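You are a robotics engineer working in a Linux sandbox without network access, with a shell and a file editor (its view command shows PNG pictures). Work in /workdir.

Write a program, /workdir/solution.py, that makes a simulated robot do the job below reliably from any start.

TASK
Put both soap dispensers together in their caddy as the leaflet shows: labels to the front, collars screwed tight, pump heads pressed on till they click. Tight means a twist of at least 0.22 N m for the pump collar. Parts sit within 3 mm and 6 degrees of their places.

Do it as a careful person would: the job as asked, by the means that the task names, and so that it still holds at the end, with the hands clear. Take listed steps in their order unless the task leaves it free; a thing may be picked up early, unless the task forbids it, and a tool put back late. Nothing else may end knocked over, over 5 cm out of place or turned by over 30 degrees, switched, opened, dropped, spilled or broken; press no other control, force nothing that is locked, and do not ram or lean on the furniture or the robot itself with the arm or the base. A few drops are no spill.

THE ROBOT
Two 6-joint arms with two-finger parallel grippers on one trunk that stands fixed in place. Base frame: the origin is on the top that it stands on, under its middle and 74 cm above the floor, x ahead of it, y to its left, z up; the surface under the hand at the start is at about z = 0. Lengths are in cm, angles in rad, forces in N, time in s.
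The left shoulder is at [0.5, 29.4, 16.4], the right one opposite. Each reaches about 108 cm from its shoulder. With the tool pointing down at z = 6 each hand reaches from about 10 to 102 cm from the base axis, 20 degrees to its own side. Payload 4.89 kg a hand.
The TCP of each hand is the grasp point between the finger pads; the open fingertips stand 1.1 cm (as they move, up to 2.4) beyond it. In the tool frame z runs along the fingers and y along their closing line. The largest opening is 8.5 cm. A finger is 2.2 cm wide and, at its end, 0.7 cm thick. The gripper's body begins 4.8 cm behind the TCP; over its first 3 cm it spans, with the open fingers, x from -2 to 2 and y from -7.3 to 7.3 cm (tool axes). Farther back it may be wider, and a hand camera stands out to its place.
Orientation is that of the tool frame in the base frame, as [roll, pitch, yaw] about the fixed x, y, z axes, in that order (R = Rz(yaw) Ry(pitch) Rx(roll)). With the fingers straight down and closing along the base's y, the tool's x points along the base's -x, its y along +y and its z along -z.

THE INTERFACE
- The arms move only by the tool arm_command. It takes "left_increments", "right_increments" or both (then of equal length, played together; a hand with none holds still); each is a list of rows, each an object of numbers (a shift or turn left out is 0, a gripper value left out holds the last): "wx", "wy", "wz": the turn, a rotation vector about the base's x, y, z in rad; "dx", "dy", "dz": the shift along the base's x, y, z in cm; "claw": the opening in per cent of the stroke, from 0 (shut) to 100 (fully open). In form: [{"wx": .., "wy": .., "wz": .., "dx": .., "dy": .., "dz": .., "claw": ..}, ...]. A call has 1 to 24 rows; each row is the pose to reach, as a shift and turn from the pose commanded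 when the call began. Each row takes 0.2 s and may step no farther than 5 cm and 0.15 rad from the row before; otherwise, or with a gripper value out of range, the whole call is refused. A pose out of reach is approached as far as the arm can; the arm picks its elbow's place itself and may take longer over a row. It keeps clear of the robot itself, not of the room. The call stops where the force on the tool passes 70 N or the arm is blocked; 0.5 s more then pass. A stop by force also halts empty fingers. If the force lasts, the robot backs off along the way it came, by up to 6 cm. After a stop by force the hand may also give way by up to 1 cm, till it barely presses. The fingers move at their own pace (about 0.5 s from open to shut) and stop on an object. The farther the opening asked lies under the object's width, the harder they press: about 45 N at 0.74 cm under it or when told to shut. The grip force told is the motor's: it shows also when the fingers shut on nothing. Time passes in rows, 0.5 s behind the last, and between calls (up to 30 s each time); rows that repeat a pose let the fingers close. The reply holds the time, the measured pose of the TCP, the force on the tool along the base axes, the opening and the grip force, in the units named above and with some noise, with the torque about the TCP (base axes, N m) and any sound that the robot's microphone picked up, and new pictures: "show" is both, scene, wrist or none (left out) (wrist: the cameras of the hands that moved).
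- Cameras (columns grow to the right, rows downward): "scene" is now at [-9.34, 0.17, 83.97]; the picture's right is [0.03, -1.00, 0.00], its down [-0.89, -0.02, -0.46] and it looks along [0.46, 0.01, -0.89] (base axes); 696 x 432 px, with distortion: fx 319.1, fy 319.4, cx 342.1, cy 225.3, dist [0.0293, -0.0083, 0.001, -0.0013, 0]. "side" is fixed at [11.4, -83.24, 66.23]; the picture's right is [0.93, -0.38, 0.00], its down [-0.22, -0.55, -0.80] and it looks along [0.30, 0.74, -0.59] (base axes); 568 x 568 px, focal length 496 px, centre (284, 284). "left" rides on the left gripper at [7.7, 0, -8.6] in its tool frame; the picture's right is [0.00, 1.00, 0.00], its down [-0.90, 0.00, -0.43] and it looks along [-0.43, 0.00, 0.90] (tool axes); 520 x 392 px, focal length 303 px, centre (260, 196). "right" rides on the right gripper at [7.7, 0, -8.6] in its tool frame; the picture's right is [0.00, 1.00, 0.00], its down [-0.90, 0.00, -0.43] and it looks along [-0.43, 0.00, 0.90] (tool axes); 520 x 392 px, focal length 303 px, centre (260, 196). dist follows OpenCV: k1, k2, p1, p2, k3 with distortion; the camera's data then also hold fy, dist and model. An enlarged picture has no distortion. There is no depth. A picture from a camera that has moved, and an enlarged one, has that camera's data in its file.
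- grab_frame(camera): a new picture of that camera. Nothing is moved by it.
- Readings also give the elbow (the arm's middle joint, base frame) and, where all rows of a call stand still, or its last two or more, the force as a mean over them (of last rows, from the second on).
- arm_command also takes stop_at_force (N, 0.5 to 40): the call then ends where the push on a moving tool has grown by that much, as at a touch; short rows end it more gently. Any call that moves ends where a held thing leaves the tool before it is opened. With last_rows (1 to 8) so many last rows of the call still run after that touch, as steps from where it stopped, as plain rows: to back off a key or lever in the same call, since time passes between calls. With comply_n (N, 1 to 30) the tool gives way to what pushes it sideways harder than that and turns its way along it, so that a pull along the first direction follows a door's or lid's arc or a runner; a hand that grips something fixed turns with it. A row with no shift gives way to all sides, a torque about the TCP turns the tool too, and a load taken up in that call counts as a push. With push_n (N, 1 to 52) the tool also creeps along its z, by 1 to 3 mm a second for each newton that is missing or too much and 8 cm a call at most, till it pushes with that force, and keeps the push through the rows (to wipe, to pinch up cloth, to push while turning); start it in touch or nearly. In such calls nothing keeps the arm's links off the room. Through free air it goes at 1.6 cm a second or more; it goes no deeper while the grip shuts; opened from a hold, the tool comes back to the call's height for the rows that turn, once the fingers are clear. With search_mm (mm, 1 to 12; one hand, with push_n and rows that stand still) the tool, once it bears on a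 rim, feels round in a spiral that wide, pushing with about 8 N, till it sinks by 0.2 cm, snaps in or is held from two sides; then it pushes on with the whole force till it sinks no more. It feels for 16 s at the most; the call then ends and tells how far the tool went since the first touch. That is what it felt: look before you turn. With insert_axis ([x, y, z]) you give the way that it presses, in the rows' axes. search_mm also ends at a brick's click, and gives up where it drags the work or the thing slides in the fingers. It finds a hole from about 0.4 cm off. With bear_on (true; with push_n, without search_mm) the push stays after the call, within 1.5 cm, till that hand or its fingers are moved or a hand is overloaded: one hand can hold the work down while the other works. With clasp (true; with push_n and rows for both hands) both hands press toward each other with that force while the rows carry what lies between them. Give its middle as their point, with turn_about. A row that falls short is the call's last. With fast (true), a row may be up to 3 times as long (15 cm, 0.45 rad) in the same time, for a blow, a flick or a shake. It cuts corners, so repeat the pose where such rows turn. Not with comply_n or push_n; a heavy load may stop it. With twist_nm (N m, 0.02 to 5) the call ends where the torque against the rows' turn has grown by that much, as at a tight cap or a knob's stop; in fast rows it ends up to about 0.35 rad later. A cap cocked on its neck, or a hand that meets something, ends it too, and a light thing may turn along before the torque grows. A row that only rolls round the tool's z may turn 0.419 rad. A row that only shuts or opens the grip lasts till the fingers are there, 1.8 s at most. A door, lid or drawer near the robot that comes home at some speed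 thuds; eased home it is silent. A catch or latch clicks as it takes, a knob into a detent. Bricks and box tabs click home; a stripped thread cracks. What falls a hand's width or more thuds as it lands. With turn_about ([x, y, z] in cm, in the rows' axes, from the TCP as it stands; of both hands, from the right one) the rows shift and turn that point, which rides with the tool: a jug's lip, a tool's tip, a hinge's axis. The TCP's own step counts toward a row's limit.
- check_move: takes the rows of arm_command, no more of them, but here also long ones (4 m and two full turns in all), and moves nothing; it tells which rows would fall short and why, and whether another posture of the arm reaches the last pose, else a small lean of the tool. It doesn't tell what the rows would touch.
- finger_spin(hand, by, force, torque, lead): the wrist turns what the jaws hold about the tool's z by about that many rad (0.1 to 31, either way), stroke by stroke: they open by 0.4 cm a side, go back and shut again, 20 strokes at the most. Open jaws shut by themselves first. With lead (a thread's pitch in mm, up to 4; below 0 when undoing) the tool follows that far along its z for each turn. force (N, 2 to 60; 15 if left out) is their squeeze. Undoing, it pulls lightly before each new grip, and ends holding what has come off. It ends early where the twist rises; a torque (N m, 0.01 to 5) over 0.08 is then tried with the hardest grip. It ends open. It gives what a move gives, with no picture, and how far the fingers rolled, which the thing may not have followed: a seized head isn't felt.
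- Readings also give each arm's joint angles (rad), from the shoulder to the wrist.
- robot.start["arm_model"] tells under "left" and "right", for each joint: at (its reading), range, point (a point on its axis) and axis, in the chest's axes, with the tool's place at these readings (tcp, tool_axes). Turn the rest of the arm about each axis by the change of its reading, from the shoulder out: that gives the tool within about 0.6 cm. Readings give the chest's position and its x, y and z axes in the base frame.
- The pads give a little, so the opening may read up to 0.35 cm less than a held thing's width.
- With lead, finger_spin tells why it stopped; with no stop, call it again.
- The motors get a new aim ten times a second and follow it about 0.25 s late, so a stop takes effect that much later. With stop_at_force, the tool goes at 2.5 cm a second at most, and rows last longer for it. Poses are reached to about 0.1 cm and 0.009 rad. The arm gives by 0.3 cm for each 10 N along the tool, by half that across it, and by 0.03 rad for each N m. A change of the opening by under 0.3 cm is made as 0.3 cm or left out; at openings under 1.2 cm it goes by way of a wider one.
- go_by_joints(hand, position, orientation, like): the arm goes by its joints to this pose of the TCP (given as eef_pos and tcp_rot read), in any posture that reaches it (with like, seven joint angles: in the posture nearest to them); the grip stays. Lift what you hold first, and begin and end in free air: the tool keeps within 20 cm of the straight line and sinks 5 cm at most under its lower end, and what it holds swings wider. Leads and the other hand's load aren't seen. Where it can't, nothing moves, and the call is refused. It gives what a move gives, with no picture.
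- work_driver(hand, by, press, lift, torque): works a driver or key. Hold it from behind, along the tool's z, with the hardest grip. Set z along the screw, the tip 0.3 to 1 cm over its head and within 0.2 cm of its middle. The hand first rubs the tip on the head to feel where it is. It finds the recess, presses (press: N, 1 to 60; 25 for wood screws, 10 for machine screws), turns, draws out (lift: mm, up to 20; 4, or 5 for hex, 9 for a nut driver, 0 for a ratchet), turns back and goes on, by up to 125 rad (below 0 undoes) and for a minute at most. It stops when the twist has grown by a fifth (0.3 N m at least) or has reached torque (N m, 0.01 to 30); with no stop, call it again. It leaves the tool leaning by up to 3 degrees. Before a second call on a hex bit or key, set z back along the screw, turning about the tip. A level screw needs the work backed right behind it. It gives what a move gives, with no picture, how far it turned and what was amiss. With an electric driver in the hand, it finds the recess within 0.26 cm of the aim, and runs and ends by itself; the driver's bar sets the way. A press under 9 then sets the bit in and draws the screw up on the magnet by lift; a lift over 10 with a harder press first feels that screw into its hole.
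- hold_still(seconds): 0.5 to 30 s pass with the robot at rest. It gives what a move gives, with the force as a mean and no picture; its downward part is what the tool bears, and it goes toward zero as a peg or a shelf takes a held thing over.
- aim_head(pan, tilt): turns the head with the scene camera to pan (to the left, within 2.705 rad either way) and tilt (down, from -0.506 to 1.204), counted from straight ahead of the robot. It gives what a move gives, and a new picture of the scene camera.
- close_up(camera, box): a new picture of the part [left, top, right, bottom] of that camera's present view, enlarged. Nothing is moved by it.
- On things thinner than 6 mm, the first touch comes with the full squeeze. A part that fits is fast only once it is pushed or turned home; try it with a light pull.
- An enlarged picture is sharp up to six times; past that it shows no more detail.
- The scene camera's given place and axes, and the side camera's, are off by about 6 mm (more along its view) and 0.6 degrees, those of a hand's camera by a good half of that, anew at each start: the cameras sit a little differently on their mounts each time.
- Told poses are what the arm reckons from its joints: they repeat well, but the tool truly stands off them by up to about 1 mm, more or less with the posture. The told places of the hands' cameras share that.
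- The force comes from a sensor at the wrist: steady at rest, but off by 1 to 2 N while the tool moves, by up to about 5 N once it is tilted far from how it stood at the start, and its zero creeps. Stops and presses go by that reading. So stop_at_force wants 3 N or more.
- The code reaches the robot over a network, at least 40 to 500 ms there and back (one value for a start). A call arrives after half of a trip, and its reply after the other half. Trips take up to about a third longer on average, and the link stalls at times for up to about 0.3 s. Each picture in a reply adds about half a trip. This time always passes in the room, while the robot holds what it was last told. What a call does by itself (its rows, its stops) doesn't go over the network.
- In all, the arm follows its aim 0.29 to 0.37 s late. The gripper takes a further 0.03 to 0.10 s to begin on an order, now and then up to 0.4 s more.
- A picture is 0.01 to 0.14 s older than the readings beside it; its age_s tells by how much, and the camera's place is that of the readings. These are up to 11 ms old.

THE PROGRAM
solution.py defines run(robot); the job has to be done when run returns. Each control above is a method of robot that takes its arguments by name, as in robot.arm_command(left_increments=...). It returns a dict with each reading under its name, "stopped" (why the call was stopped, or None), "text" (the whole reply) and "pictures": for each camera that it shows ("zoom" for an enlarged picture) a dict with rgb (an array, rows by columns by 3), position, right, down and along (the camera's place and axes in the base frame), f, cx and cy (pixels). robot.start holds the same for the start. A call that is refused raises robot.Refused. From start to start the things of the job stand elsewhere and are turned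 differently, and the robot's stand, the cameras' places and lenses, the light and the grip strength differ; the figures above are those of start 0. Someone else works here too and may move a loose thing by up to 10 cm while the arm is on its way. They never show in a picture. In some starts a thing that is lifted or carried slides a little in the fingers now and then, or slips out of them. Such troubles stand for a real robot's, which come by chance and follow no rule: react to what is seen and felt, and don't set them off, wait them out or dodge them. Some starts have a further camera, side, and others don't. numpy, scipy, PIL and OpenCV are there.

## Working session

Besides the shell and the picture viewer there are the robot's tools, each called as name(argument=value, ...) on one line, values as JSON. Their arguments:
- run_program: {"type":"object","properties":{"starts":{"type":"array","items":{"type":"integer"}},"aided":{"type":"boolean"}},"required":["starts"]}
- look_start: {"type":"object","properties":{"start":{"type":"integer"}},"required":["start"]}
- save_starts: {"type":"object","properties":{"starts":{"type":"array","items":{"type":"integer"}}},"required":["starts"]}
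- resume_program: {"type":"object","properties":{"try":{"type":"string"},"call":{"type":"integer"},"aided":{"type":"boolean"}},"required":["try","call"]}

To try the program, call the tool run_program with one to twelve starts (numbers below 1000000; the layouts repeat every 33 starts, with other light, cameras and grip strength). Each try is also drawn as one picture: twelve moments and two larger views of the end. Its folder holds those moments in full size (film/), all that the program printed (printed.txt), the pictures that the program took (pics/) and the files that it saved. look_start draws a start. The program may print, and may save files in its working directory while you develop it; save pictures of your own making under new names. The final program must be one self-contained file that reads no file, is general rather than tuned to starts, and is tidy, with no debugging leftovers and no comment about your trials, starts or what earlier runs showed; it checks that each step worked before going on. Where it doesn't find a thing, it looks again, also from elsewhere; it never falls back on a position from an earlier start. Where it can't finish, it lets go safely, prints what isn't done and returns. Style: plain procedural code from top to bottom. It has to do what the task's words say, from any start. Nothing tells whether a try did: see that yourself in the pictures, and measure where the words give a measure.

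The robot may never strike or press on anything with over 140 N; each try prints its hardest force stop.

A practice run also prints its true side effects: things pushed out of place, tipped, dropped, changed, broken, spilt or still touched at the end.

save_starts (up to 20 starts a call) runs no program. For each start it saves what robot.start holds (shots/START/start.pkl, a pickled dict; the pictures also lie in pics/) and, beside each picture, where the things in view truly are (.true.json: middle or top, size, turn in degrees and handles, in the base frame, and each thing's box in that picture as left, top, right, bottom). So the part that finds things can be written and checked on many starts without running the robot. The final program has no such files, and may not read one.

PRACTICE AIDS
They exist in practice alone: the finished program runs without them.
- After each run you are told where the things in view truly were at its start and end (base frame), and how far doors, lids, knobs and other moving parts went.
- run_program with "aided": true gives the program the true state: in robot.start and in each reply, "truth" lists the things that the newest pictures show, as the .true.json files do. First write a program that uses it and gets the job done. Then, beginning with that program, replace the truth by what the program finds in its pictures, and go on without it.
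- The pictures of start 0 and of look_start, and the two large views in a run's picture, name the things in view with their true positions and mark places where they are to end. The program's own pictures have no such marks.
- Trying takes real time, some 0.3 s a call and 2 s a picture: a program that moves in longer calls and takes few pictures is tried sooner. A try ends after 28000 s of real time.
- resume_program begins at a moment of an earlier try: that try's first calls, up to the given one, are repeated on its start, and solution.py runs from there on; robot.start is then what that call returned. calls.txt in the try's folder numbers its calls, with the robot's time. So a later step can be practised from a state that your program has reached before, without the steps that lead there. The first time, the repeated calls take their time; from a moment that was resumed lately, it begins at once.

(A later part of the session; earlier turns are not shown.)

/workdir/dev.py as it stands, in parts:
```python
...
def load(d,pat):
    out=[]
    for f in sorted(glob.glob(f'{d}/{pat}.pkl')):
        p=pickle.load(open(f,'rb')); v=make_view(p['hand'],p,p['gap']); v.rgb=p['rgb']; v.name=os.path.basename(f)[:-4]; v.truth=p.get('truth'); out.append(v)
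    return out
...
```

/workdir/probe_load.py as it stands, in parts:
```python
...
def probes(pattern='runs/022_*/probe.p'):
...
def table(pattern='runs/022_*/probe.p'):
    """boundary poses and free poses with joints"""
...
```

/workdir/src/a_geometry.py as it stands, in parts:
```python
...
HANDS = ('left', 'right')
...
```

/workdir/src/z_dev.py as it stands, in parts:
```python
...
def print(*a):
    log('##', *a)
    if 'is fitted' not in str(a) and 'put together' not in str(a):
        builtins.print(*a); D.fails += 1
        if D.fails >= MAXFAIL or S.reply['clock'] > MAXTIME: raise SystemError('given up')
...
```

```bash
cd /workdir && cat src/b_vision.py src/c_find.py
```

```text
# ---------------------------------------------------------------- pictures

def camera_pose(picture):
    return frame_from_axes(picture['position'], [picture['right'], picture['down'], picture['along']])


def make_view(hand, picture, gap):
    """A picture with its colour and edge maps. Edges are kept as doubled-angle vectors."""
    smooth = cv2.GaussianBlur(picture['rgb'].astype('f4'), (0, 0), 1.0)
    level = cv2.GaussianBlur(smooth, (0, 0), 4) + 10
    gx, gy = (cv2.Sobel(smooth, -1, *order, scale=1 / 8) / level for order in ((1, 0), (0, 1)))
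    edges = np.dstack([(gx * gx - gy * gy).sum(2), (2 * gx * gy).sum(2)])
    r, g, b = np.moveaxis(np.log(smooth + 6), 2, 0)
    told = camera_pose(picture)
    fingers = SimpleNamespace(shape=gripper_shape(round(gap, 1)), pose=told @ inverse(S.mount[hand]))
    return SimpleNamespace(hand=hand, told=told, f=picture['f'], centre=np.array([picture['cx'], picture['cy']]) - 0.5,
                           size=np.array(smooth.shape[1::-1]), colour=np.dstack([(r + g + b) / 3, r - g, g - b]), edges=edges,
                           fingers=fingers, maps={})


def eye_pose(view):
    return view.told @ S.correction[view.hand]


def project(view, points):
    local = apply(inverse(eye_pose(view)), points)
    return local[..., :2] / np.maximum(local[..., 2:], 0.1) * view.f + view.centre


def pixels_per_cm(view, point):
    return view.f / max(apply(inverse(eye_pose(view)), point)[2], 1.0)


def in_picture(view, pixels, border=3):
    inside = (pixels > border) & (pixels < view.size - 1 - border)
    return inside[..., 0] & inside[..., 1]


def sample(image, pixels):
    """The image's values at a two-dimensional array of pixels."""
    return cv2.remap(image, np.ascontiguousarray(pixels, 'f4'), None, cv2.INTER_LINEAR, borderMode=cv2.BORDER_REPLICATE)


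def saturated(power):
    return power / (power + 0.04 ** 2)


def across(edges, normals):
    """How strongly the sampled edge vectors run across the normals."""
    x, y = normals[..., 0], normals[..., 1]
    return edges[..., 0] * (x * x - y * y) + edges[..., 1] * 2 * x * y


def blurred_edges(view, blur):
    """Edges thinned to lines, then spread so that a clear one gives about 1 within the blur (pixels)."""
    if 'thin' not in view.maps:
        power = np.linalg.norm(view.edges, axis=2)
        angle = np.arctan2(view.edges[..., 1], view.edges[..., 0]) / 2
        here, step = np.dstack(np.meshgrid(*map(np.arange, view.size))), np.dstack([np.cos(angle), np.sin(angle)])
        crest = (power >= sample(power, here + step)) & (power > sample(power, here - step))
        view.maps['thin'] = view.edges * (crest * saturated(power) / (power + 1e-12))[..., None]
    blur = 1.3 ** round(np.log(max(blur, 0.8)) / np.log(1.3))
    if blur not in view.maps:
        view.maps[blur] = cv2.GaussianBlur(view.maps['thin'], (0, 0), blur) * np.float32(2.5 * blur)
    return view.maps[blur]


def cover(view, things, margin=4):
    """A mask that is 0 where the fingers or the things are in the picture and 1 elsewhere."""
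    mask = np.ones(view.size[::-1], 'f4')
    for thing in (view.fingers, *things):
        for points in thing.shape.solids:
            corners = project(view, apply(thing.pose, points)).clip(-9000, 9000).astype('i4')
            cv2.fillConvexPoly(mask, cv2.convexHull(corners), 0)
    mask[[0, -1]] = mask[:, [0, -1]] = 0
    return cv2.erode(mask, np.ones((2 * margin + 1,) * 2, 'u1'))


# ---------------------------------------------------------------- matching shapes to pictures

def sights(middle, radius, views, others):
    """The views that take in a ball at that place, each with the solids that may hide some of it."""
    found, solids = [], planes_in(others)
    for view in views:
        if in_picture(view, project(view, middle), -radius * pixels_per_cm(view, middle)):
            around = solids + planes_in([view.fingers])
            near = screened(middle[None], eye_pose(view)[:3, 3], around, radius)[0]
            found.append((view, list(itertools.compress(around, near))))
    return found


def support(shape, pose, shifts, view, edge, blur):
    """For each shift of the pose and each point of the edge: its pixel, and how well edges and colour bear it out (up to 1)."""
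    back = inverse(eye_pose(view))
    to_eye = back @ pose
    local = (apply(to_eye, edge.point) + (shifts @ back[:3, :3].T)[:, None]).astype('f4')
    rays = local[..., :2] / np.maximum(local[..., 2:], 1)
    pixels = rays * np.float32(view.f) + view.centre.astype('f4')
    along = (edge.tangent @ to_eye[:3, :3].T).astype('f4')
    normals = (along[:, :2] - rays * along[:, 2:])[..., ::-1] * np.float32([1, -1])
    scale = pixels_per_cm(view, apply(pose, shape.middle))
    value = (across(sample(blurred_edges(view, blur * scale), pixels), normals) / (normals ** 2).sum(2)).clip(0, 1)
    rim, tint = edge.outward.any(1), shape.tint_aloft if is_aloft(shape, pose) else shape.tint
    if tint.any() and rim.any():
        out = (edge.outward[rim] @ to_eye[:3, :3].T).astype('f4')
        out = (out[:, :2] - rays[:, rim] * out[:, 2:]) * np.float32(max(1.5, (blur + 0.03 * shape.radius) * scale))
        contrast = (sample(view.colour, pixels[:, rim] - out) - sample(view.colour, pixels[:, rim] + out)) @ tint
        value[:, rim] = (value[:, rim] + contrast.clip(-1, 1)) / 2
    return pixels, value


def rate(shape, pose, shifts, seen_in, blur, strict=False):
    """How well the shape shows in the sights, for each shift of the pose: 0 (not) to 1.
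    strict: the weaker half of the silhouette counts as much as all the rest."""
    total, weight, most = np.zeros(len(shifts)), np.zeros(len(shifts)), 0
    for view, screens in seen_in:
        edge = outline(shape, pose, eye_pose(view)[:3, 3], screens, 72, is_aloft(shape, pose))
        if len(edge.point) > 3:
            pixels, value = support(shape, pose, shifts, view, edge, blur)
            inside, scale = in_picture(view, pixels), pixels_per_cm(view, apply(pose, shape.middle))
            rim = np.sort(value[0, inside[0] & edge.outward.any(1)])
            if strict and len(rim) > 3:
                value = (value + rim[:len(rim) // 2].mean()) / 2
            total += (value * inside).mean(1) * edge.share * scale
            weight += inside.mean(1) * edge.share * scale
            most = max(most, scale)
    return total / (weight + 0.25 * most + 1e-9)


def score_of(thing, seen_in):
    return rate(thing.shape, thing.pose, np.zeros((1, 3)), seen_in, 0.03, strict=True)[0]


def outlines(thing, seen_in):
    edges = [(view, outline(thing.shape, thing.pose, eye_pose(view)[:3, 3], screens, 130, faint=True)) for view, screens in seen_in]
    return [(view, edge) for view, edge in edges if len(edge.point) > 3]


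def measure(thing, view, edge, reach):
    """For each edge point: the point, the gradient of its pixel offset by its place, the offset to the nearest edge, a weight."""
    pose = eye_pose(view)
    to_eye = inverse(pose) @ thing.pose
    local, along = apply(to_eye, edge.point), edge.tangent @ to_eye[:3, :3].T
    depth = np.maximum(local[:, 2:], 1)
    rays, scale = local[:, :2] / depth, view.f / depth
    pixels, along = rays * view.f + view.centre, (along[:, :2] - rays * along[:, 2:]) * scale
    span = edge.length * np.hypot(*along.T) * in_picture(view, pixels)
    along = unit(along)
    normals = along[:, ::-1] * (1, -1)
    sigma = max(1.2, reach * scale.mean())
    steps = spread(2.5 * sigma + 1.5, 1)
    line = (pixels[:, None] + steps[:, None] * normals[:, None]).astype('f4')
    edges = sum(sample(view.edges, line + (k * along[:, None]).astype('f4')) for k in (-1.5, 0, 1.5)) / 3
    strength = np.sqrt(np.maximum(across(edges, normals[:, None]), 0))
    before, at, after = strength[:, :-2], strength[:, 1:-1], strength[:, 2:]
    merit = ((at >= before) & (at > after)) * saturated(at ** 2) * np.exp(-0.5 * (steps[1:-1] / sigma) ** 2)
    best = np.arange(len(local)), merit.argmax(1)
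    before, at, after = before[best], at[best], after[best]
    offsets = steps[1:-1][best[1]] + ((after - before) / (2 * np.maximum(2 * at - before - after, 1e-9))).clip(-1, 1) * (steps[1] - steps[0])
    slopes = (np.c_[normals, -(normals * rays).sum(1)] * scale) @ pose[:3, :3].T
    return apply(thing.pose, edge.point), slopes, offsets, merit[best] * span / (span.sum() / 40 + 6) / sigma ** 2


def fit(thing, seen_in, give, reach, axes=np.eye(3)):
    """Moves the thing onto its edges. give: how far it may shift (cm) and turn (rad) along each of the axes."""
    prior, moved = np.diag(1 / np.square(give)), np.zeros(6)
    for steps in ((1, 0.7, 0.5), (0.35, 0.25, 0.15), (0.08, 0, 0)):
        edges = outlines(thing, seen_in)
        for step in steps:
            pivot = middle_of(thing)
            normal, pull = prior.copy(), -prior @ moved
            for view, edge in edges:
                points, slopes, offsets, weights = measure(thing, view, edge, step * reach)
                J = np.hstack([slopes @ axes, np.cross(points - pivot, slopes) @ axes])
                normal += J.T * weights @ J
                pull += J.T * weights @ offsets
            change = np.linalg.solve(normal, pull)
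            moved += change
            thing.pose = nudged(thing.pose, axes @ change[:3], axes @ change[3:], pivot)
    thing.score = score_of(thing, seen_in)
    return thing.score


def refit(thing, seen_in, spans, give, axes=np.eye(3)):
    """Looks for the fitted thing up to so many cm off along each of the axes, and moves it if it shows clearly better there."""
    step = min(0.25, 0.12 * thing.shape.radius)
    shifts = grid(*[spread(span, step) for span in spans]) @ axes.T
    rival = make_thing(thing.kind, frame(shifts[rate(thing.shape, thing.pose, shifts, seen_in, 0.5 * step).argmax()]) @ thing.pose)
    if fit(rival, seen_in, give, step, axes) > thing.score + 0.06:
        thing.pose, thing.score = rival.pose, rival.score
    return thing.score


def fit_mount(hand, caddy, seen_in):
    """Finds how the camera sits on the hand, together with the caddy's place, from views at several wrist angles."""
    caddy.score = 0
    refit(caddy, seen_in[:1], (2, 2, 0), (1, 1, 0.003, 0.0005, 0.0005, 0.1))
    shifts = grid(spread(1.6, 0.2), spread(1.6, 0.2), [0])
    offsets = shifts @ eye_pose(seen_in[0][0])[:3, :3]
    best = np.argmax(sum(rate(caddy.shape, caddy.pose, shifts - offsets @ eye_pose(sight[0])[:3, :3].T, [sight], 0.15) for sight in seen_in))
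    caddy.pose, S.correction[hand] = frame(shifts[best]) @ caddy.pose, S.correction[hand] @ frame(offsets[best])
    prior = np.diag(1 / np.square([1, 1, 0.02, 0.001, 0.001, 0.1] + [0.4, 0.4, 0.6] + [0.005] * 3))
    moved = np.zeros(12)
    for step in np.r_[0.3 * 0.75 ** np.arange(9), 0, 0, 0]:
        pivot = middle_of(caddy)
        normal, pull = prior.copy(), -prior @ moved
        for view, edge in outlines(caddy, seen_in):
            points, slopes, offsets, weights = measure(caddy, view, edge, step)
            R, eye = eye_pose(view)[:3, :3], eye_pose(view)[:3, 3]
            J = np.hstack([slopes, np.cross(points - pivot, slopes), -slopes @ R, -np.cross(points - eye, slopes) @ R])
            normal += J.T * weights @ J
            pull += J.T * weights @ offsets
        change = np.linalg.solve(normal, pull)
        moved += change
        caddy.pose = nudged(caddy.pose, change[:3], change[3:6], pivot)
        S.correction[hand] = S.correction[hand] @ frame(change[6:9], change[9:])
    return [score_of(caddy, [sight]) for sight in seen_in]


# ---------------------------------------------------------------- finding things

FREE = (1, 1, 1, 0.3, 0.3, 0.3)
LEVEL = (1, 1, 0.003, 0.0005, 0.0005, 0.3)
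BOARDS = ('bottle board', 'pump board')
FIXTURES = {'caddy': ((18, 48), (-25, 35), 50), 'pump board': ((22, 48), (-42, 12), 20), 'bottle board': ((22, 48), (10, 56), 25),
            'leaflet': ((44, 70), (-20, 32), 20), 'basket': ((24, 48), (-70, -26), 12)}


def of_kind(*kinds):
    return [thing for thing in S.things if thing.kind in kinds]


def all_but(*things):
    return [other for other in S.things if not any(other is thing for thing in things)]


def sights_of(thing, views, reach=0.5):
    return sights(middle_of(thing), thing.shape.radius + reach, views, all_but(thing))


def depth_in(thing, points):
    """The points' distances from the thing, at the least; below 0 inside it."""
    local = apply(inverse(thing.pose), points)
    return np.min([(local @ planes[:, :3].T + planes[:, 3]).max(1) for planes in thing.shape.planes], axis=0)


def ground_under(place):
    """The height of what a thing at that place would lie on."""
    for caddy, y in itertools.product(of_kind('caddy'), POCKETS.values()):
        if np.abs(apply(inverse(caddy.pose), place)[:2] - (0, y)).max() < 2.2:
            return CADDY_FLOOR
    for kinds, top in ((['caddy'], CADDY_TOP), (BOARDS, BOARD_TOP)):
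        if any(depth_in(thing, [(*place[:2], top - 0.5)])[0] < 0 for thing in of_kind(*kinds)):
            return top
    return 0.0


def resting(shape, turn, place, ground):
    """The pose with that turn, its middle over the place and its lowest point on the ground."""
    pose = turn.copy()
    pose[:3, 3] = 0
    pose[:3, 3] = np.r_[(place - apply(pose, shape.middle))[:2], ground - apply(pose, shape.corners)[:, 2].min()]
    return pose


def find_fixture(kind, views, others):
    """Searches the bench for a piece of furniture that faces the robot."""
    shape, (x_range, y_range, yaw_reach) = SHAPES[kind], FIXTURES[kind]
    centre = np.array([np.mean(x_range), np.mean(y_range), 0])
    places = grid(np.arange(*x_range), np.arange(*y_range), [0])
    for other in others:
        places = places[depth_in(other, places + 0.5 * Z) > np.abs(shape.corners[:, :2]).max(0).min() - 3]
    shifts = places - centre
    masks, found = [cover(view, []) for view in views], []
    for yaw in 180 + spread(yaw_reach, 70 / shape.radius):
        pose = frame(centre) @ turned(Z, yaw)
        edge = outline(shape, pose, centre + (-20, 0, 200), [], 60)
        total, weight = 0, 15
        for view, mask in zip(views, masks):
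            pixels, value = support(shape, pose, shifts, view, edge, 0.6)
            shown = sample(mask, pixels)
            total, weight = total + (value * shown).sum(1), weight + shown.sum(1)
        found.append(((total / weight).max(), frame(shifts[(total / weight).argmax()]) @ pose))
    things = [make_thing(kind, pose) for _, pose in sorted(found, key=lambda entry: -entry[0])[:3]]
    return max(things, key=lambda thing: fit(thing, sights(middle_of(thing), shape.radius, views, others), LEVEL, 0.8))


def blobs(kind, views, count):
    """The places where the kind's colour stands out most from its surroundings."""
    shape, step = SHAPES[kind], 0.3
    xs, ys = np.arange(2, 72, step), np.arange(-62, 74, step)
    size, heights = (2.0, (2.7, 5.7)) if kind in POCKETS else (min(0.45 * shape.radius, 0.8), (1.0, 2.0))
    masks = [cover(view, [thing for thing in S.things if thing.kind not in (*BOARDS, 'walls')]) for view in views]
    found = []
    for z in heights:
        cells = grid(xs, ys, [z]).reshape(len(xs), len(ys), 3)
        total = weight = 0
        for view, mask in zip(views, masks):
            pixels = project(view, cells)
            seen = sample(mask, pixels)
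            value = sample(view.colour @ shape.tint, pixels) * seen
            near, far = ([cv2.GaussianBlur(image, (0, 0), k * size / step) + 1e-6 for image in (value, seen)] for k in (1, 2.5))
            share = near[1] * seen
            total, weight = total + share * (near[0] / near[1] - far[0] / far[1]), weight + share
        response = total / (weight + 0.3)
        peaks = (response == cv2.dilate(response, np.ones((int(3 * size / step) | 1,) * 2))) & (response > 0.04)
        found += zip(response[peaks], cells[peaks])
    places = []
    for _, place in sorted(found, key=lambda entry: -entry[0]):
        if all(np.hypot(*(place - other)[:2]) > 2 * size for other in places):
            places.append(place)
    return places[:count]


def attitudes(kind, tilt):
    """Turns in which a thing of that kind may lie at that tilt."""
    if tilt in (0, 180):
        spins = range(0, 90, 15) if kind in POCKETS else range(0, 360, 15) if kind == 'head' else [0]
        return [turned(Z, spin) @ turned(Y, tilt) for spin in spins]
    rolls = (0, 45) if kind in POCKETS and tilt < 90 else (90, 270) if (kind, tilt) == ('head', 90) else [0]
    headings = range(0, 360, 10 if kind == 'insert' else 30 if tilt < 50 and kind != 'head' else 18)
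    return [turned(Z, heading) @ turned(Y, tilt) @ turned(Z, roll) for heading in headings for roll in rolls]


def settle(thing, seen_in, reach):
    """Fits the thing freely; where it comes out close to lying flat on the ground, that is taken as the likelier pose."""
    fit(thing, seen_in, FREE, reach)
    faces = (-Z, X, -X, Y, -Y) if thing.kind in POCKETS else (-Z, Z)
    down = min((thing.pose[:3, :3] @ face for face in faces), key=lambda normal: normal[2])
    if not seen_in or lowest_of(thing) > 5 or angle_between(down, -Z) > (6 if thing.kind in POCKETS else 25):
        return thing.score
    middle, level = middle_of(thing), frame(turn=aligning(down, -Z)) @ thing.pose
    ray = sum(unit(eye_pose(view)[:3, 3] - middle) for view, _ in seen_in)
    grounds = (RACK_PLACES[0][2], 2.3) if thing.kind == 'insert' else {ground_under(middle + 0.4 * way) for way in (X, -X, Y, -Y)}
    thing.score *= 0.88 if thing.kind in POCKETS else 0.6 if thing.kind == 'sleeve' else 0.75
    for ground in grounds:
        flat = make_thing(thing.kind, resting(thing.shape, level, middle, ground))
        lift = (middle_of(flat) - middle)[2]
        flat.pose[:2, 3] += ray[:2] / ray[2] * lift
        if abs(lift) < 2 and fit(flat, seen_in, LEVEL, 0.5 * reach) > thing.score:
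            thing.pose, thing.score = flat.pose, flat.score
    return thing.score


def identify(kind, place, views, tilts, reach, others, ground=None):
    """The thing of that kind near the place that suits the views best."""
    shape, ground = SHAPES[kind], ground or ground_under(place)
    step = min(0.7, 0.2 * shape.radius)
    shifts = grid(spread(reach, step), spread(reach, step), [0])
    seen_in = sights(np.r_[place[:2], ground + shape.middle[2]], shape.radius + reach, views, others)
    guesses = []
    for tilt in tilts:
        poses = [resting(shape, turn, place, ground) for turn in attitudes(kind, tilt)]
        scores = np.array([rate(shape, pose, shifts, seen_in, 0.5 * step) for pose in poses])
        which, shift = np.unravel_index(scores.argmax(), scores.shape)
        guesses.append((scores.max(), make_thing(kind, frame(shifts[shift]) @ poses[which])))
    best = max(score for score, _ in guesses)
    return max((thing for score, thing in guesses if score >= best - 0.25 * abs(best)), key=lambda thing: settle(thing, seen_in, 0.7 * step))


TILTS = {'amber bottle': (0, 18, 40, 62, 90), 'green bottle': (0, 18, 40, 62, 90), 'seal': (0, 45, 135, 180),
         'collar': (0, 30, 90, 180), 'sleeve': (0, 90), 'head': (0, 25, 90, 180), 'insert': (90,)}


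def find_parts(kind, views, count):
    """What may be parts of that kind, the clearest first. Tipped poses are tried where upright ones don't make up the count."""
    reach = 3.0 if kind in POCKETS else 0.35 * SHAPES[kind].radius + 0.3
    racked = [make_thing(kind, board.pose @ frame(place)) for board in of_kind('pump board') for place in RACK_PLACES if kind == 'insert']
    racked = [insert for insert in racked if fit(insert, sights_of(insert, views), LEVEL, 0.2) > 0.14]
    if len(racked) >= count:
        return sorted(racked, key=lambda thing: -thing.score)
    places = blobs(kind, views, 2 if kind in POCKETS else 7)
    found = [identify(kind, place, views, TILTS[kind][:None if kind in POCKETS else 1], reach, S.things) for place in places]
    for i in np.argsort([-thing.score for thing in found]):
        if sum(thing.score > 0.3 for thing in found) < count and found[i].score < 0.3 and kind not in POCKETS:
            found[i] = identify(kind, places[i], views, TILTS[kind], reach, S.things)
    return sorted(racked + found, key=lambda thing: -thing.score)


def label_signs(bottle, views):
    """For the bottle's front, left, back and right: above 0 where the label shows, below 0 where the side is seen bare, else 0."""
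    signs = np.zeros(4)
    for side in range(4):
        label = make_thing('label', bottle.pose @ turned(Z, 90 * side))
        points = apply(label.pose, grid([2.7], spread(1.75, 0.9), 6 + spread(1.75, 0.9)))
        shifts = grid([0], spread(0.2, 0.1), spread(0.2, 0.1)) @ label.pose[:3, :3].T
        for view, screens in sights(middle_of(label), label.shape.radius, views, all_but(bottle)):
            eye = eye_pose(view)[:3, 3]
            slant = unit(eye - middle_of(label)) @ label.pose[:3, 0]
            shown = np.mean(in_picture(view, project(view, points)) & ~screened(points, eye, screens).any(1))
            if slant > 0.25 and shown > 0.6:
                score = rate(label.shape, label.pose, shifts, [(view, screens)], 0.05).max()
                signs[side] += (score - 0.33) * slant * pixels_per_cm(view, middle_of(label))
    return signs
```

```bash
cd /workdir && cat kin.py kall.sh probe_load.py probe_tail.py ed.py dev.py
```

```text
"""Kinematic dry run of the planner on true layouts (no vision, no contact)."""
import sys,warnings; warnings.simplefilter('ignore'); from dev import *
from tab import things as true_things
class Refused(Exception): pass
class Fake:
    Refused=Refused
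    def __init__(s,start): s.start=start; s.r=dict(start); s.rows=0; s.minroom=9
    def arm_command(s,**k):
        hand='left' if 'left_increments' in k else 'right'; rows=k[hand+'_increments']; now=tool_pose(hand); r=dict(s.r)
        row=rows[-1]; T=nudged(now,np.array([row[a] for a in('dx','dy','dz')]),np.array([row[a] for a in('wx','wy','wz')]),now[:3,3])
        q,ok=postures(hand,T[None])
        if not ok[0]: s.bad.append(('unreach',hand,T[:3,3].round(1)))
        r[hand+'_eef_pos']=T[:3,3]; r[hand+'_tcp_rot']=Rotation.from_matrix(T[:3,:3]).as_euler('xyz'); j=np.zeros(7); j[TURNING]=q[0]; r[hand+'_joint angles']=j
        if 'claw' in rows[0]: r[hand+'_finger_gap']=rows[0]['claw']*.085
        r['clock']+=len(rows)*.2+.8; r['stopped']=None; r['text']=''; s.r=r; return r
def setup(n,rng):
    start=pickle.load(open(f'/workdir/shots/{n}/start.pkl','rb')); R=Fake(start); R.bad=[]; begin(R); TT=[]
    for t in true_things(n):
        th=from_truth(t)
        if th is None: continue
        if t['tilt']:
            h=rng.uniform(0,360); turn=turned(Z,h)@turned(Y,t['tilt'])@turned(Z,90*rng.integers(4)); P=resting(th.shape,turn,np.array(t['centre']),max(0,t['foot_top_z'][0])); th.pose=P
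        th.score=.5; TT.append(th)
    b=[t for t in TT if t.kind=='pump board']
    if not b: i=[t for t in TT if t.kind=='insert'][0]; b=[make_thing('pump board',frame(np.r_[np.mean([x.pose[:2,3] for x in TT if x.kind=='insert'],0)-(7.5,0),0])@turned(Z,180))]; TT+=b
    if not [t for t in TT if t.kind=='basket']: TT.append(make_thing('basket',frame(b[0].pose[:3,3]+(1,-30.5,0))@turned(Z,180)))
    return R,TT,b[0]
def take_hold(hand,part):
    set_gap(hand,HOLDS[part.kind].width-.1); part.hand,part.gap,part.grip=hand,gap_of(hand),inverse(tool_pose(hand))@part.pose; S.held=part
def stub():
    import dev
    g=vars(dev)
    g.update(look=lambda *a:None,recognise=lambda *a:None,face_label=lambda *a:True,label_signs=lambda *a:np.array([1.,-1,-1,-1]),check_grip=lambda:None,sight_seat=lambda *a:True,take_hold=take_hold,
      score_of=lambda *a:1,sights_of=lambda *a:[],eye_pose=lambda v:frame((30,0,40)),tighten=lambda h,c,s:setattr(S,'held',None),press_home=lambda *a:True,fit=lambda t,*a:setattr(t,'score',.5) or 1,refit=lambda *a:1,fit_mount=lambda *a:[1],sights=lambda *a:[])
    def survey(): raise Setback('survey')
    g['survey']=survey
    old=g['let_go']
    def let_go(hand):
        p=S.held; old(hand)
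        if p and lowest_of(p)<.5 and p.kind!='insert' and tilt_of(p.pose)<22: p.pose=resting(p.shape,frame(turn=aligning(p.pose[:3,2],Z))@p.pose,middle_of(p),0)
    g['let_go']=let_go
    oldsd=g['set_down']
    def set_down(): p=S.held; S.sd.append(p.kind[:5]+'(%.0f,%.0f)%s'%(*p.pose[:2,3],p.hand[0])); oldsd(); S.sd[-1]+='%.0f'%tilt_of(p.pose)
    g['set_down']=set_down
    g['print']=lambda *a:(S.msgs.append(a[0]) if 'fitted' not in a[0] else None)
def why(hand,T,gap,things):
    q,ok=postures(hand,T[None])
    if not ok[0]: return 'unreach'+str(q[0].round(1))
    c,r,l=body_of(hand,T[None],q,gap); room=room_at(hand,T[None],q,gap,things)[0]; i=room.argmin()
    d={t.kind:room_among([t],c[:,i:i+1],r[i:i+1])[0,0] for t in things}; k=min(d,key=d.get)
    return f'{room[i]:.2f} link{l[i]} r{r[i]} {k if abs(d[k]-room[i])<.01 else "self"} q{q[0].round(1)}'
def explain(part,N=8):
    import builtins
    builtins.print(part.kind,part.pose[:3,3],tilt_of(part.pose),part.pose[:3,2])
    g=HOLDS[part.kind].width+.7; G=grips_on(part,range(-135,136,15)); rm=tool_room(np.array([x[0] for x in G]),g,S.things)
    for i in np.argsort(-rm)[:N]:
        T,lean,lift=G[i]
        builtins.print('  lean',lean,lift,'z',T[:3,2].round(1),'x',T[:3,0].round(1),'room %.2f'%rm[i],' | '.join(why(h,T,g,all_but(part))+' HOV '+why(h,T@frame(-6*Z),g,S.things)[:30] for h in HANDS))
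if __name__=='__main__':
  stub()
  for n in map(int,sys.argv[1:]):
    t0=time.time(); R,TT,b=setup(n%100,np.random.default_rng(n)); S.msgs=[]; S.sd=[]
    S.things.append(make_thing('unknown',np.eye(4))); nv=[len(overview('right'))]; of_kind('walls')[0].pose=frame(b.pose[:3,3]); nv.append(len(overview('left')))
    S.things+=[t for t in TT if t.kind=='caddy']; calibrate('left'); calibrate('right'); S.fruitless=True
    S.things=all_but(*of_kind('unknown','caddy'))+TT; S.outdated=False; t1=S.reply['clock']; nv+=[len(overview('right')),len(overview('left'))]
    for k,c in STOCK.items():
        while len(of_kind(k))<c:
            S.held=make_thing(k,np.eye(4)); p=free_spots(1)[0]; S.held.pose=frame(p); S.things.append(S.held); S.held.score=.5; S.held=None; S.sd.append('+'+k)
    t2=S.reply['clock']
    for bottle in sorted(of_kind(*POCKETS), key=lambda bottle: gap_between(bottle.pose, of_kind('caddy')[0].pose)): S.stacks[bottle.kind] = S.stacks.pop(bottle.kind)
    for _ in range(30):
        if not open_jobs() or len(S.msgs)>4 or len(S.sd)>8: break
        try: install()
        except Setback as e:
            import traceback; tb=traceback.extract_tb(e.__traceback__); S.msgs.append(str(e)+' @'+'<'.join(f.name for f in tb[:1:-1])+str(open_jobs()[0])+(f' held{S.held.hand}{S.held.pose[:3,3].round(0)} tilt{tilt_of(S.held.pose):.0f} z{tool_pose(S.held.hand)[:3,2].round(1)}' if S.held else '')); back_off()
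    if os.environ.get('WHY') and open_jobs():
        for part in loose(open_jobs()[0][0] if open_jobs()[0][0]!='bottle' else open_jobs()[0][1]): explain(part)
    print(n,'views',nv,len(S.calibrated),'t %.0f %.0f'%(t1,S.reply['clock']-t2),'cpu %.0f'%(time.time()-t0),'OPEN %d'%len(open_jobs()) if open_jobs() else 'ok',S.sd,S.msgs[:1],R.bad[:2],flush=True)
#!/bin/bash
export OPENBLAS_NUM_THREADS=1; cd /workdir
L=("$@"); a=(); b=(); for i in "${!L[@]}"; do if ((i%2)); then b+=(${L[i]}); else a+=(${L[i]}); fi; done
timeout 560 python kin.py ${a[@]} > /tmp/k0 2>&1 & timeout 560 python kin.py ${b[@]} > /tmp/k1 2>&1; wait; sort -n /tmp/k0 /tmp/k1 | cut -c1-300
import sys,re; sys.path.insert(0,'/workdir')
from dev import *
def probes(pattern='runs/022_*/probe.p'):
    out=[]
    for f in sorted(glob.glob(pattern)):
        d=pickle.load(open(f,'rb')); st=d['start']; st['pictures']=None
        S.robot=SimpleNamespace(start=st); S.arms={h:make_arm(h) for h in HANDS}
        for o in d['out']:
            m=re.search(r'\(row (\d+): ([^;]*?)(?: \(1 is[^)]*\))?; short by ([\d.]+) cm and ([\d.]+) rad',o['text'])
            o['arms']=S.arms; o['why']=m.group(2) if m else ('ok' if 'REFUSED' not in o['text'] else 'refused')
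            if m: o['row'],o['short'],o['rad']=int(m.group(1)),float(m.group(3)),float(m.group(4))
            out.append(o)
    return out
if __name__=='__main__':
    P=probes(); import collections
    print(collections.Counter((o['why'],o.get('row',0)==len(o['way'])) for o in P))
    print([o['text'] for o in P if o['why'] in('ok',)][:1],[o['text'] for o in P if o['why'] in('refused',)][:2])
    st=S.robot.start; print(np.array(st['arm_model']['left']['range']),S.arms['left'].points,S.arms['left'].axes,S.arms['left'].at,S.arms['left'].tool[:3,3], S.arms['left'].limits)
    for o in [o for o in P if 'joint 6' in o['why']][:8]:
        S.arms=o['arms']; q,ok=postures(o['hand'],np.array(o['way'])); print(o['hand'],o['row'],o['rad'],q[:,5].round(2))
def table(pattern='runs/022_*/probe.p'):
    """boundary poses and free poses with joints"""
    rows=[]
    for o in probes(pattern):
        S.arms=o['arms']; W=np.array([o['now'],*o['way']])
        if o['why']=='ok': T=W[-1]
        elif 'meet' in o['why'] and o['row']==len(o['way']) and o['rad']<.02: T=W[-1].copy(); T[:3,3]+=unit(W[-2,:3,3]-W[-1,:3,3])*o['short']
        else: continue
        q,ok=postures(o['hand'],T[None])
        if ok[0]: rows.append(dict(hand=o['hand'],T=T,q=q[0],why={'ok':'ok'}.get(o['why'],o['why'][-4:].strip()),other=o['other'],other_pose=o['other_pose'],arms=o['arms'],short=o.get('short',0)))
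    return rows


import pickle, time
def rows_for(hand, poses):
    now = tool_pose(hand)
    return [dict(zip(('dx', 'dy', 'dz', 'wx', 'wy', 'wz'), np.r_[(pose - now)[:3, 3], turn_of(pose @ inverse(now))].tolist())) for pose in poses]
def run(robot):
    begin(robot); S.things = [t for t in S.things if t.kind != 'walls'] + [make_thing('unknown', np.eye(4))]
    seed = int(abs(robot.start['left_eef_pos'][0]) * 100); rng = np.random.default_rng(seed); out = []; t0 = time.time()
    for hand in HANDS:
        sg = 1 if hand == 'left' else -1
        travel(hand, frame((40, 14 * sg, 40)) @ DOWNWARD)
        other = other_hand(hand); park(other, [frame((40, -46 * sg, 42)) @ DOWNWARD]); things = [t for t in S.things if t.kind != 'unknown']; n = 0
        while n < 230:
            mode = rng.integers(3); N = 60
            if mode == 0: a, r = rng.uniform(-1.9, 1.3, N), rng.uniform(8, 30, N); P = np.c_[6 + r * np.cos(a), (42 + r * np.sin(a)) * sg, rng.uniform(1, 16, N)]
            elif mode == 1: P = np.c_[rng.uniform(2, 34, N), rng.uniform(-58, -10, N) * sg, rng.uniform(1, 16, N)]
            else: P = np.c_[rng.uniform(2, 28, N), rng.uniform(-25, 30, N) * sg, rng.uniform(1, 40, N)]
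            T = np.array([frame(p) @ turned(Z, rng.uniform(0, 360)) @ turned(Y, rng.choice([0, rng.uniform(0, 65), rng.uniform(0, 65)])) @ turned(Z, rng.uniform(0, 360)) @ DOWNWARD for p in P])
            d = unit(rng.normal(size=(N, 3)) + (0.9, 0, 0.7)); pre = np.array([frame(12 * v) @ t for v, t in zip(d, T)])
            q, ok = postures(hand, T); q2, ok2 = postures(hand, pre)
            ra, rb = (room_at(hand, a, b, 8.5, things, tool_pose(other)).min(1) for a, b in ((T, q), (pre, q2)))
            for i in np.flatnonzero(ok & ok2 & (ra < 0.5) & (rb > 2.9))[:4]:
                way = swing(hand, joints_of(hand), q2[i]); way = way[::-1][::max(1, len(way) // 8)][::-1]
                try: r = robot.check_move(**{hand + '_increments': rows_for(hand, way + [T[i]])}); text = r['text']
                except robot.Refused as e: text = 'REFUSED ' + str(e)
                out.append(dict(hand=hand, way=way + [T[i]], now=tool_pose(hand), other=joints_of(other), other_pose=tool_pose(other), text=text)); n += 1
                if len(out) < 3: print(text[:400])
            pickle.dump(dict(start={k: v for k, v in robot.start.items() if k != 'pictures'}, out=out), open('probe.p', 'wb'))
            if time.time() - t0 > (330 if hand == 'left' else 660): break
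    print(len(out))
def sub(f,a,b,n=1):
    s=open(f).read(); assert s.count(a)>=1,(f,a); assert n==0 or s.count(a)==n,(f,a,s.count(a)); open(f,'w').write(s.replace(a,b))
def func(f,name,new):
    """replace a whole top-level function"""
    import re
    s=open(f).read(); m=re.search(r'^def '+name+r'\(.*?(?=\n\n\n|\n*\Z)',s,re.S|re.M); assert m,(f,name)
    open(f,'w').write(s[:m.start()]+new.strip('\n')+s[m.end():])
A,B,C,Dd,Ee,F,G,H,Zz=['/workdir/src/'+x for x in ('a_geometry.py','b_vision.py','c_find.py','d_arms.py','e_moves.py','f_survey.py','g_handle.py','h_steps.py','z_dev.py')]
import glob,pickle,time,sys,os
for _f in sorted(glob.glob('/workdir/src/[a-y]_*.py')): exec(compile(open(_f).read(),_f,'exec'))
from sheet import sheet
np.set_printoptions(precision=3,suppress=True,linewidth=200)
M0=frame((7.7,0,-8.6),(0,-0.4446,0))@turned(Z,90)
def reset():
    S.mount={h:M0 for h in HANDS}; S.correction={h:np.eye(4) for h in HANDS}; S.things=[]; S.outdated=False
def load(d,pat):
    out=[]
    for f in sorted(glob.glob(f'{d}/{pat}.pkl')):
        p=pickle.load(open(f,'rb')); v=make_view(p['hand'],p,p['gap']); v.rgb=p['rgb']; v.name=os.path.basename(f)[:-4]; v.truth=p.get('truth'); out.append(v)
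    return out
NAMES={'soap caddy':'caddy','hand soap bottle':'amber bottle','dish soap bottle':'green bottle','neck seal':'seal','pump insert':'insert','pump collar':'collar','stem sleeve':'sleeve','pump head':'head','linen basket':'basket','leaflet':'leaflet','bottle board':'bottle board','pump board':'pump board'}
def from_truth(t):
    k=NAMES.get(t['name'])
    if k is None: return None
    T=turned(Z,t['yaw']-90); T[:3,3]=t['centre']-T[:3,:3]@SHAPES[k].middle
    if k in('caddy','leaflet','basket','bottle board','pump board'): T[2,3]=0
    elif not t['tilt']: T[2,3]=t['foot_top_z'][0]
    th=make_thing(k,T); th.tilt=t['tilt']; th.centre=np.array(t['centre']); return th
def truth(d): return [from_truth(t) for t in pickle.load(open(d+'/truth.p','rb')).values()]
def draw(view,things,k=1,gamma=0.7,crop=None,others=()):
    im=cv2.resize((255*(view.rgb/255.)**gamma).astype('u1'),None,fx=k,fy=k,interpolation=cv2.INTER_CUBIC)
    for t in things:
        if t is None: continue
        e=outline(t.shape,t.pose,eye_pose(view)[:3,3],planes_in([view.fingers,*others]),200); P=apply(t.pose,e.point); O=getattr(e,'outward',P)
        for (u,v),o in zip((project(view,P)+.5)*k-.5,O):
            if 0<=u<im.shape[1]-1 and 0<=v<im.shape[0]-1: im[int(round(v)),int(round(u))]=(0,255,0) if o.any() else (255,0,255); im[int(round(v)),int(round(u))+1 if u<im.shape[1]-2 else 0]=im[int(round(v)),int(round(u))]
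    if crop is not None:
        c=(project(view,crop[0])+.5)*k; r=int(crop[1]*pixels_per_cm(view,crop[0])*k/2); im=cv2.getRectSubPix(im,(2*r,2*r),(float(round(c[0]))-.5,float(round(c[1]))-.5))
    return im[::-1,::-1].copy()
def show(ims,cols,w,h,labels=None,name='a'): cv2.imwrite(f'/workdir/v/{name}.png',sheet(ims,cols,w,h,labels)[:,:,::-1])
DIRS=sorted(glob.glob('/workdir/runs/013_start*'))
def calib(d):
    reset(); f=d+'/corr.p'
    if os.path.exists(f): S.correction=pickle.load(open(f,'rb'))

def fixtures(d):
    S.things=[make_thing(k,T) for k,T in pickle.load(open(d+'/fix.p','rb'))]+[make_thing('arm base',frame((6,y,0))) for y in (42,-42)]+[make_thing('mast',np.eye(4))]
def err(t,T):
    g=min((x for x in T if x and (x.kind==t.kind or 1)),key=lambda x:np.linalg.norm(x.centre-middle_of(t))); return g,middle_of(t)-g.centre

def kload(f):
    """Restores the state saved with a picture of a dev run."""
    p=pickle.load(open(f,'rb')); p['rgb']=cv2.imdecode(p['jpg'],-1); S.mount,S.correction=p['mount'],p['correction']; S.things=[]; S.held=None; S.stacks={k:{} for k in POCKETS}; S.outdated=False
    for k,P,sc,fitted,held in p['things']:
        if k not in SHAPES: continue
        t=make_thing(k,P); t.score=sc; S.things.append(t)
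        if held: S.held=t
    v=make_view(p['hand'],p,p['gap']); v.rgb=p['rgb']; v.truth=p['truth']; v.why=p['why']; v.name=os.path.basename(f)[:-4]
    return v
def terr(t,v):
    c=[x for x in v.truth if NAMES.get(x['name'])==t.kind]
    if not c: return ''
    g=min(c,key=lambda x:np.linalg.norm(middle_of(t)-x['centre'])); return f"err{(middle_of(t)-g['centre']).round(2)} tt{g['tilt']}"

def stload(f):
    saved=pickle.load(open(f,'rb')); start=saved.pop('start'); last=saved.pop('last',None); vars(S).update(saved); S.robot=SimpleNamespace(start=start); S.reply=last; S.views=[]
    for t in S.things+S.spares: t.shape=SHAPES[t.kind]
    S.arms={h:make_arm(h) for h in HANDS}
```

```bash
cd /workdir && for s in 0 5 8 9; do echo "=== $s"; grep -n -B3 -A0 '^## ' runs/021_start$s/log.txt | grep -v 'is fitted' | cut -c1-420 | tail -14; done
```

```text
=== 0
308-    plan 90 right cost-0.7 gap4.9 directTrue p[ 28.03 -32.97   3.62] z[ 0. -0. -1.] y[1.   0.05 0.  ]
309-202 522s R grasp<fetch<install n1  p[ 28.01 -32.94   9.6 ] tilt0 yaw-88 gap5.04 g0 F[0.5 0.2 0.2]  
310-203 526s R feel<grasp<fetch<install n13 {'stop_at_force': 8} p[ 28.06 -32.95   3.99] tilt0 yaw-88 gap5.04 g0 F[ 0.5 -0.1  0.6]  right hand out of reach, approached as far as the arm can: row 13 (row 13: the arm would meet the robot's body; short by 0.3 cm and 0.0 rad)
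311:## 526 s: the fingers met something on their way to the collar
--
317-    plan 90 right cost-0.7 gap4.9 directTrue p[ 28.08 -32.99   3.62] z[-0. -0. -1.] y[ 0.4   0.92 -0.  ]
318-207 533s R grasp<fetch<install n1  p[ 28.11 -32.99   9.6 ] tilt0 yaw-24 gap5.04 g0 F[ 0.3 -0.1  0.4]  
319-208 537s R feel<grasp<fetch<install n13 {'stop_at_force': 8} p[ 28.06 -33.03   4.06] tilt0 yaw-24 gap5.04 g0 F[-0.1 -0.4  0.7]  right hand out of reach, approached as far as the arm can: row 13 (row 13: the arm would meet the robot's body; short by 0.4 cm and 0.0 rad)
320:## 537 s: the fingers met something on their way to the collar
--
326-    plan 92 right cost-0.4 gap4.9 directTrue p[ 28.05 -33.01   3.62] z[ 0. -0. -1.] y[0.8 0.6 0. ]
327-212 543s R grasp<fetch<install n1  p[ 28.03 -33.01   9.63] tilt0 yaw-53 gap5.04 g0 F[ 0.  -0.2 -0.1]  
328-213 547s R feel<grasp<fetch<install n13 {'stop_at_force': 8} p[ 28.09 -32.95   4.03] tilt0 yaw-53 gap5.04 g0 F[0.6 0.2 0.6]  right hand out of reach, approached as far as the arm can: row 13 (row 13: the arm would meet the robot's body; short by 0.4 cm and 0.0 rad)
329:## 547 s: the fingers met something on their way to the collar
=== 5
92-    plan 26 left cost3.9 gap7.4 directTrue p[19.42 39.79  7.96] z[-0.24  0.33 -0.91] y[-0.59 -0.8  -0.13]
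93-57 136s L grasp<fetch<install n1  p[21.58 36.83 16.19] tilt24 yaw146 gap7.44 g0 F[0.8 0.4 1. ]  
94-58 140s L feel<grasp<fetch<install n19 {'stop_at_force': 8} p[19.42 39.63  8.27] tilt24 yaw147 gap7.44 g0 F[-0.1 -0.1  0.2]  left hand out of reach, approached as far as the arm can: row 19 (row 19: the arm would meet the robot's body; short by 0.3 cm and 0.0 rad)
95:## 140 s: the fingers met something on their way to the green bottle
--
110-    plan 26 left cost6.9 gap7.4 directTrue p[19.4  39.83  7.93] z[-0.23  0.33 -0.91] y[-0.6  -0.79 -0.13]
111-68 169s L grasp<fetch<install n1  p[21.53 36.91 16.16] tilt24 yaw146 gap7.44 g0 F[0.5 1.1 0.3]  
112-69 173s L feel<grasp<fetch<install n19 {'stop_at_force': 8} p[19.51 39.57  8.61] tilt24 yaw146 gap7.44 g0 F[-0.5  0.  -0.5]  left hand out of reach, approached as far as the arm can: row 19 (row 19: the arm would meet the robot's body; short by 0.8 cm and 0.0 rad)
113:## 173 s: the fingers met something on their way to the green bottle
--
123-77 L close_up look<inspect<grasp<fetch
124-    recognise amber bottle 0.49 at[21.82 52.69  2.66] tilt90.0 yaw-46 err[-0.04  0.14 -0.04] truetilt90 dyaw-47
125-    label False [  0.     0.   -11.39  -2.25] amber bottle 0.49 at[21.82 52.69  2.66] tilt90.0 yaw-46 err[-0.04  0.14 -0.04] truetilt90 dyaw-47
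126:## 189 s: the amber bottle cannot be reached
=== 8
127-    label True [  0.    -2.46 -20.09  -1.27] amber bottle 0.44 at[13.27 26.67  2.66] tilt90.0 yaw4 err[-0.08  0.1  -0.04] truetilt90 dyaw-175
128-    plan 20 right cost14.2 gap7.4 directFalse p[ 6.02 26.83  3.11] z[ 0.5  -0.01 -0.87] y[0.02 1.   0.  ]
129-70 180s R grasp<fetch<install n2  p[ 8.54 26.84 11.85] tilt14 yaw-1 gap7.41 g0 F[ 0.1 -1.3 -0.4]  right hand out of reach, approached as far as the arm can: row 1 (row 1: the arm would meet the other arm; short by 1.1 cm and 0.105 rad)
130:## 180 s: the fingers met something on their way to the amber bottle
--
133-73 190s L travel<reach_one<inspect<grasp n11  p[17.74 15.16 18.62] tilt55 yaw30 gap8.53 g0 F[-1.3  1.  -0.9]  
134-74 L close_up look<inspect<grasp<fetch
135-75 195s L travel<reach_one<inspect<grasp n19  p[13.15 30.98 24.85] tilt18 yaw-80 gap8.53 g0 F[-0.2 -0.3  0.7]  left hand out of reach, approached as far as the arm can: row 17 (row 17: the arm would meet the robot's body; short by 0.7 cm and 0.087 rad)
136:## 195 s: the left arm was held up on its way
--
150-    plan 6 right cost2.7 gap7.4 directTrue p[20.61 43.04  7.52] z[ 0. -0. -1.] y[-0.96 -0.29  0.  ]
151-84 216s R grasp<fetch<install n1  p[20.64 43.01 16.48] tilt0 yaw107 gap7.41 g0 F[ 0.  -0.4  0.3]  
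152-85 219s R feel<grasp<fetch<install n19 {'stop_at_force': 8} p[20.63 43.06 13.46] tilt0 yaw107 gap7.41 g0 F[-0.4 -0.1 -0.5]  right hand out of reach, approached as far as the arm can: row 8 (row 8: the arm would meet the other arm; short by 0.4 cm and 0.0 rad)
153:## 219 s: the fingers met something on their way to the green bottle
=== 9
130-    plan 12 right cost20.9 gap7.4 directFalse p[22.34 43.29  3.18] z[-0. -0. -1.] y[ 0.96  0.28 -0.  ]
131-82 204s R grasp<fetch<install n1  p[22.39 43.3  12.19] tilt0 yaw-74 gap7.41 g0 F[-0.1 -0.6  0.4]  
132-83 208s R feel<grasp<fetch<install n19 {'stop_at_force': 8} p[22.35 43.3   4.54] tilt0 yaw-73 gap7.41 g0 F[-0.3  0.3 -0.1]  right hand out of reach, approached as far as the arm can: row 17 (row 17: the arm would meet the robot's body; short by 0.4 cm and 0.0 rad)
133:## 208 s: the fingers met something on their way to the amber bottle
--
150-    plan 12 right cost23.9 gap7.4 directFalse p[22.33 43.3   3.18] z[ 0.  0. -1.] y[0.96 0.29 0.  ]
151-95 247s R grasp<fetch<install n1  p[22.29 43.23 12.15] tilt0 yaw-73 gap7.41 g0 F[-0.2 -0.5 -0.5]  
152-96 251s R feel<grasp<fetch<install n19 {'stop_at_force': 8} p[22.4  43.33  4.54] tilt0 yaw-73 gap7.41 g0 F[-0.4 -0.1  0.2]  right hand out of reach, approached as far as the arm can: row 17 (row 17: the arm would meet the robot's body; short by 0.3 cm and 0.0 rad)
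153:## 251 s: the fingers met something on their way to the amber bottle
--
170-    plan 12 right cost26.9 gap7.4 directFalse p[22.35 43.29  3.18] z[-0. -0. -1.] y[ 0.96  0.28 -0.  ]
171-108 292s R grasp<fetch<install n1  p[22.43 43.22 12.2 ] tilt0 yaw-74 gap7.41 g0 F[-0.6  0.1 -0.3]  
172-109 296s R feel<grasp<fetch<install n19 {'stop_at_force': 8} p[22.26 43.31  4.6 ] tilt0 yaw-74 gap7.41 g0 F[-0.1 -0.1  0.5]  right hand out of reach, approached as far as the arm can: row 17 (row 17: the arm would meet the robot's body; short by 0.4 cm and 0.0 rad)
173:## 296 s: the fingers met something on their way to the amber bottle
```

```bash
cd /workdir && cat > /tmp/p1.py <<'E'
import sys; sys.path.insert(0,'/workdir')
from probe_load import *
P=probes(); import collections
seen=collections.Counter()
for o in P:
    t=re.sub(r'[\d.]+','#',o['text']); t=re.sub(r'#( ?, ?-?#)+','#',t)
    seen[t[:420]]+=1
for t,c in seen.most_common(16): print(c,repr(t))
E
OPENBLAS_NUM_THREADS=1 python /tmp/p1.py
```

```text
455 'every row is in reach'
157 "right hand would fall short: row # (row #: the arm would meet the robot's body; short by # cm and # rad; no clear posture reaches the last pose from here; it does with the tool turned by [-#] rad about the base axes)"
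116 "left hand would fall short: row # (row #: the arm would meet the robot's body; short by # cm and # rad; no clear posture reaches the last pose from here; it does with the tool turned by [#] rad about the base axes)"
105 'left hand would fall short: row # (row #: the arm would meet the other arm; short by # cm and # rad; no clear posture reaches the last pose from here; it does with the tool turned by [-#] rad about the base axes)'
67 "left hand would fall short: row # (row #: the arm would meet the robot's body; short by # cm and # rad; no clear posture reaches the last pose from here; it does with the tool turned by [-#] rad about the base axes)"
61 'left hand would fall short: row # (row #: the arm would meet the other arm; short by # cm and # rad; no clear posture reaches the last pose from here)'
55 'right hand would fall short: row # (row #: the arm would meet the other arm; short by # cm and # rad; no clear posture reaches the last pose from here)'
53 'right hand would fall short: row # (row #: the arm would meet the other arm; short by # cm and # rad; no clear posture reaches the last pose from here; it does with the tool turned by [#] rad about the base axes)'
47 'right hand would fall short: row # (row #: the arm would meet the other arm; short by # cm and # rad; no clear posture reaches the last pose from here; it does with the tool turned by [-#] rad about the base axes)'
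44 "left hand would fall short: row # (row #: the arm would meet the robot's body; short by # cm and # rad; no clear posture reaches the last pose from here)"
39 'right hand would fall short: row # (row #: joint # at its end (# is at the shoulder); short by # cm and # rad; another posture of the arm reaches the last pose)'
32 "right hand would fall short: row # (row #: the arm would meet the robot's body; short by # cm and # rad; no clear posture reaches the last pose from here)"
30 "right hand would fall short: row # (row #: the arm would meet the robot's body; short by # cm and # rad; no clear posture reaches the last pose from here; it does with the tool turned by [#] rad about the base axes)"
27 'left hand would fall short: row # (row #: joint # at its end (# is at the shoulder); short by # cm and # rad; no clear posture reaches the last pose from here; it does with the tool turned by [-#] rad about the base axes)'
23 'left hand would fall short: row # (row #: joint # at its end (# is at the shoulder); short by # cm and # rad; another posture of the arm reaches the last pose)'
19 'right hand would fall short: row # (row #: joint # at its end (# is at the shoulder); short by # cm and # rad; no clear posture reaches the last pose from here; it does with the tool turned by [#] rad about the base axes)'
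```

```bash
cd /workdir && cat > /tmp/p2.py <<'E'
import sys; sys.path.insert(0,'/workdir')
from probe_load import *
R=pickle.load(open('/tmp/R.p','rb')) if os.path.exists('/tmp/R.p') else table()
print(len(R),R[0].keys())
import collections; print(collections.Counter(r['why'] for r in R))
seen=set()
for r in R:
    if id(r['arms']) in seen: continue
    seen.add(id(r['arms']))
    for h in HANDS:
        a=r['arms'][h]; print(h,a.at,'\n',a.points,'\n',a.axes,'\n',a.tool[:3,3]); p=a.points
        print(np.linalg.norm(np.diff(p,axis=0),axis=1), np.linalg.norm(a.tool[:3,3]-p[5]))
    break
E
OPENBLAS_NUM_THREADS=1 python /tmp/p2.py
```

```text
1206 dict_keys(['hand', 'T', 'q', 'why', 'other', 'other_pose', 'arms', 'short'])
Counter({'ok': 455, 'body': 442, 'arm': 309})
left [0.316 0.399 1.264 1.664 1.57  0.317] 
 [[ 5.973 42.002 16.42 ]
 [ 1.688 28.881 16.42 ]
 [21.446 36.219 55.59 ]
 [58.55  24.103 51.98 ]
 [54.605 12.022 51.98 ]
 [64.116  8.916 41.98 ]] 
 [[ 0.     0.    -1.   ]
 [ 0.31   0.951  0.   ]
 [ 0.31   0.951  0.   ]
 [-0.31  -0.951  0.   ]
 [ 0.951 -0.31   0.001]
 [-0.     0.001  1.   ]] 
 [64.116  8.906 27.78 ]
[13.804 44.48  39.199 12.709 14.146] 14.200003521126327
right [-0.241 -0.241  1.907  1.667  1.573 -0.242] 
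 [[  6.007 -41.998  16.42 ]
 [  9.291 -28.596  16.42 ]
 [ -3.674 -38.901  57.7  ]
 [ 34.229 -48.196  53.96 ]
 [ 37.254 -35.865  53.96 ]
 [ 46.965 -38.271  43.96 ]] 
 [[ 0.     0.     1.   ]
 [ 0.238  0.971  0.   ]
 [ 0.238  0.971  0.   ]
 [-0.238 -0.971  0.   ]
 [-0.971  0.238 -0.001]
 [ 0.    -0.002 -1.   ]] 
 [ 46.965 -38.301  29.76 ]
[13.798 44.479 39.206 12.697 14.145] 14.200031690105483
```

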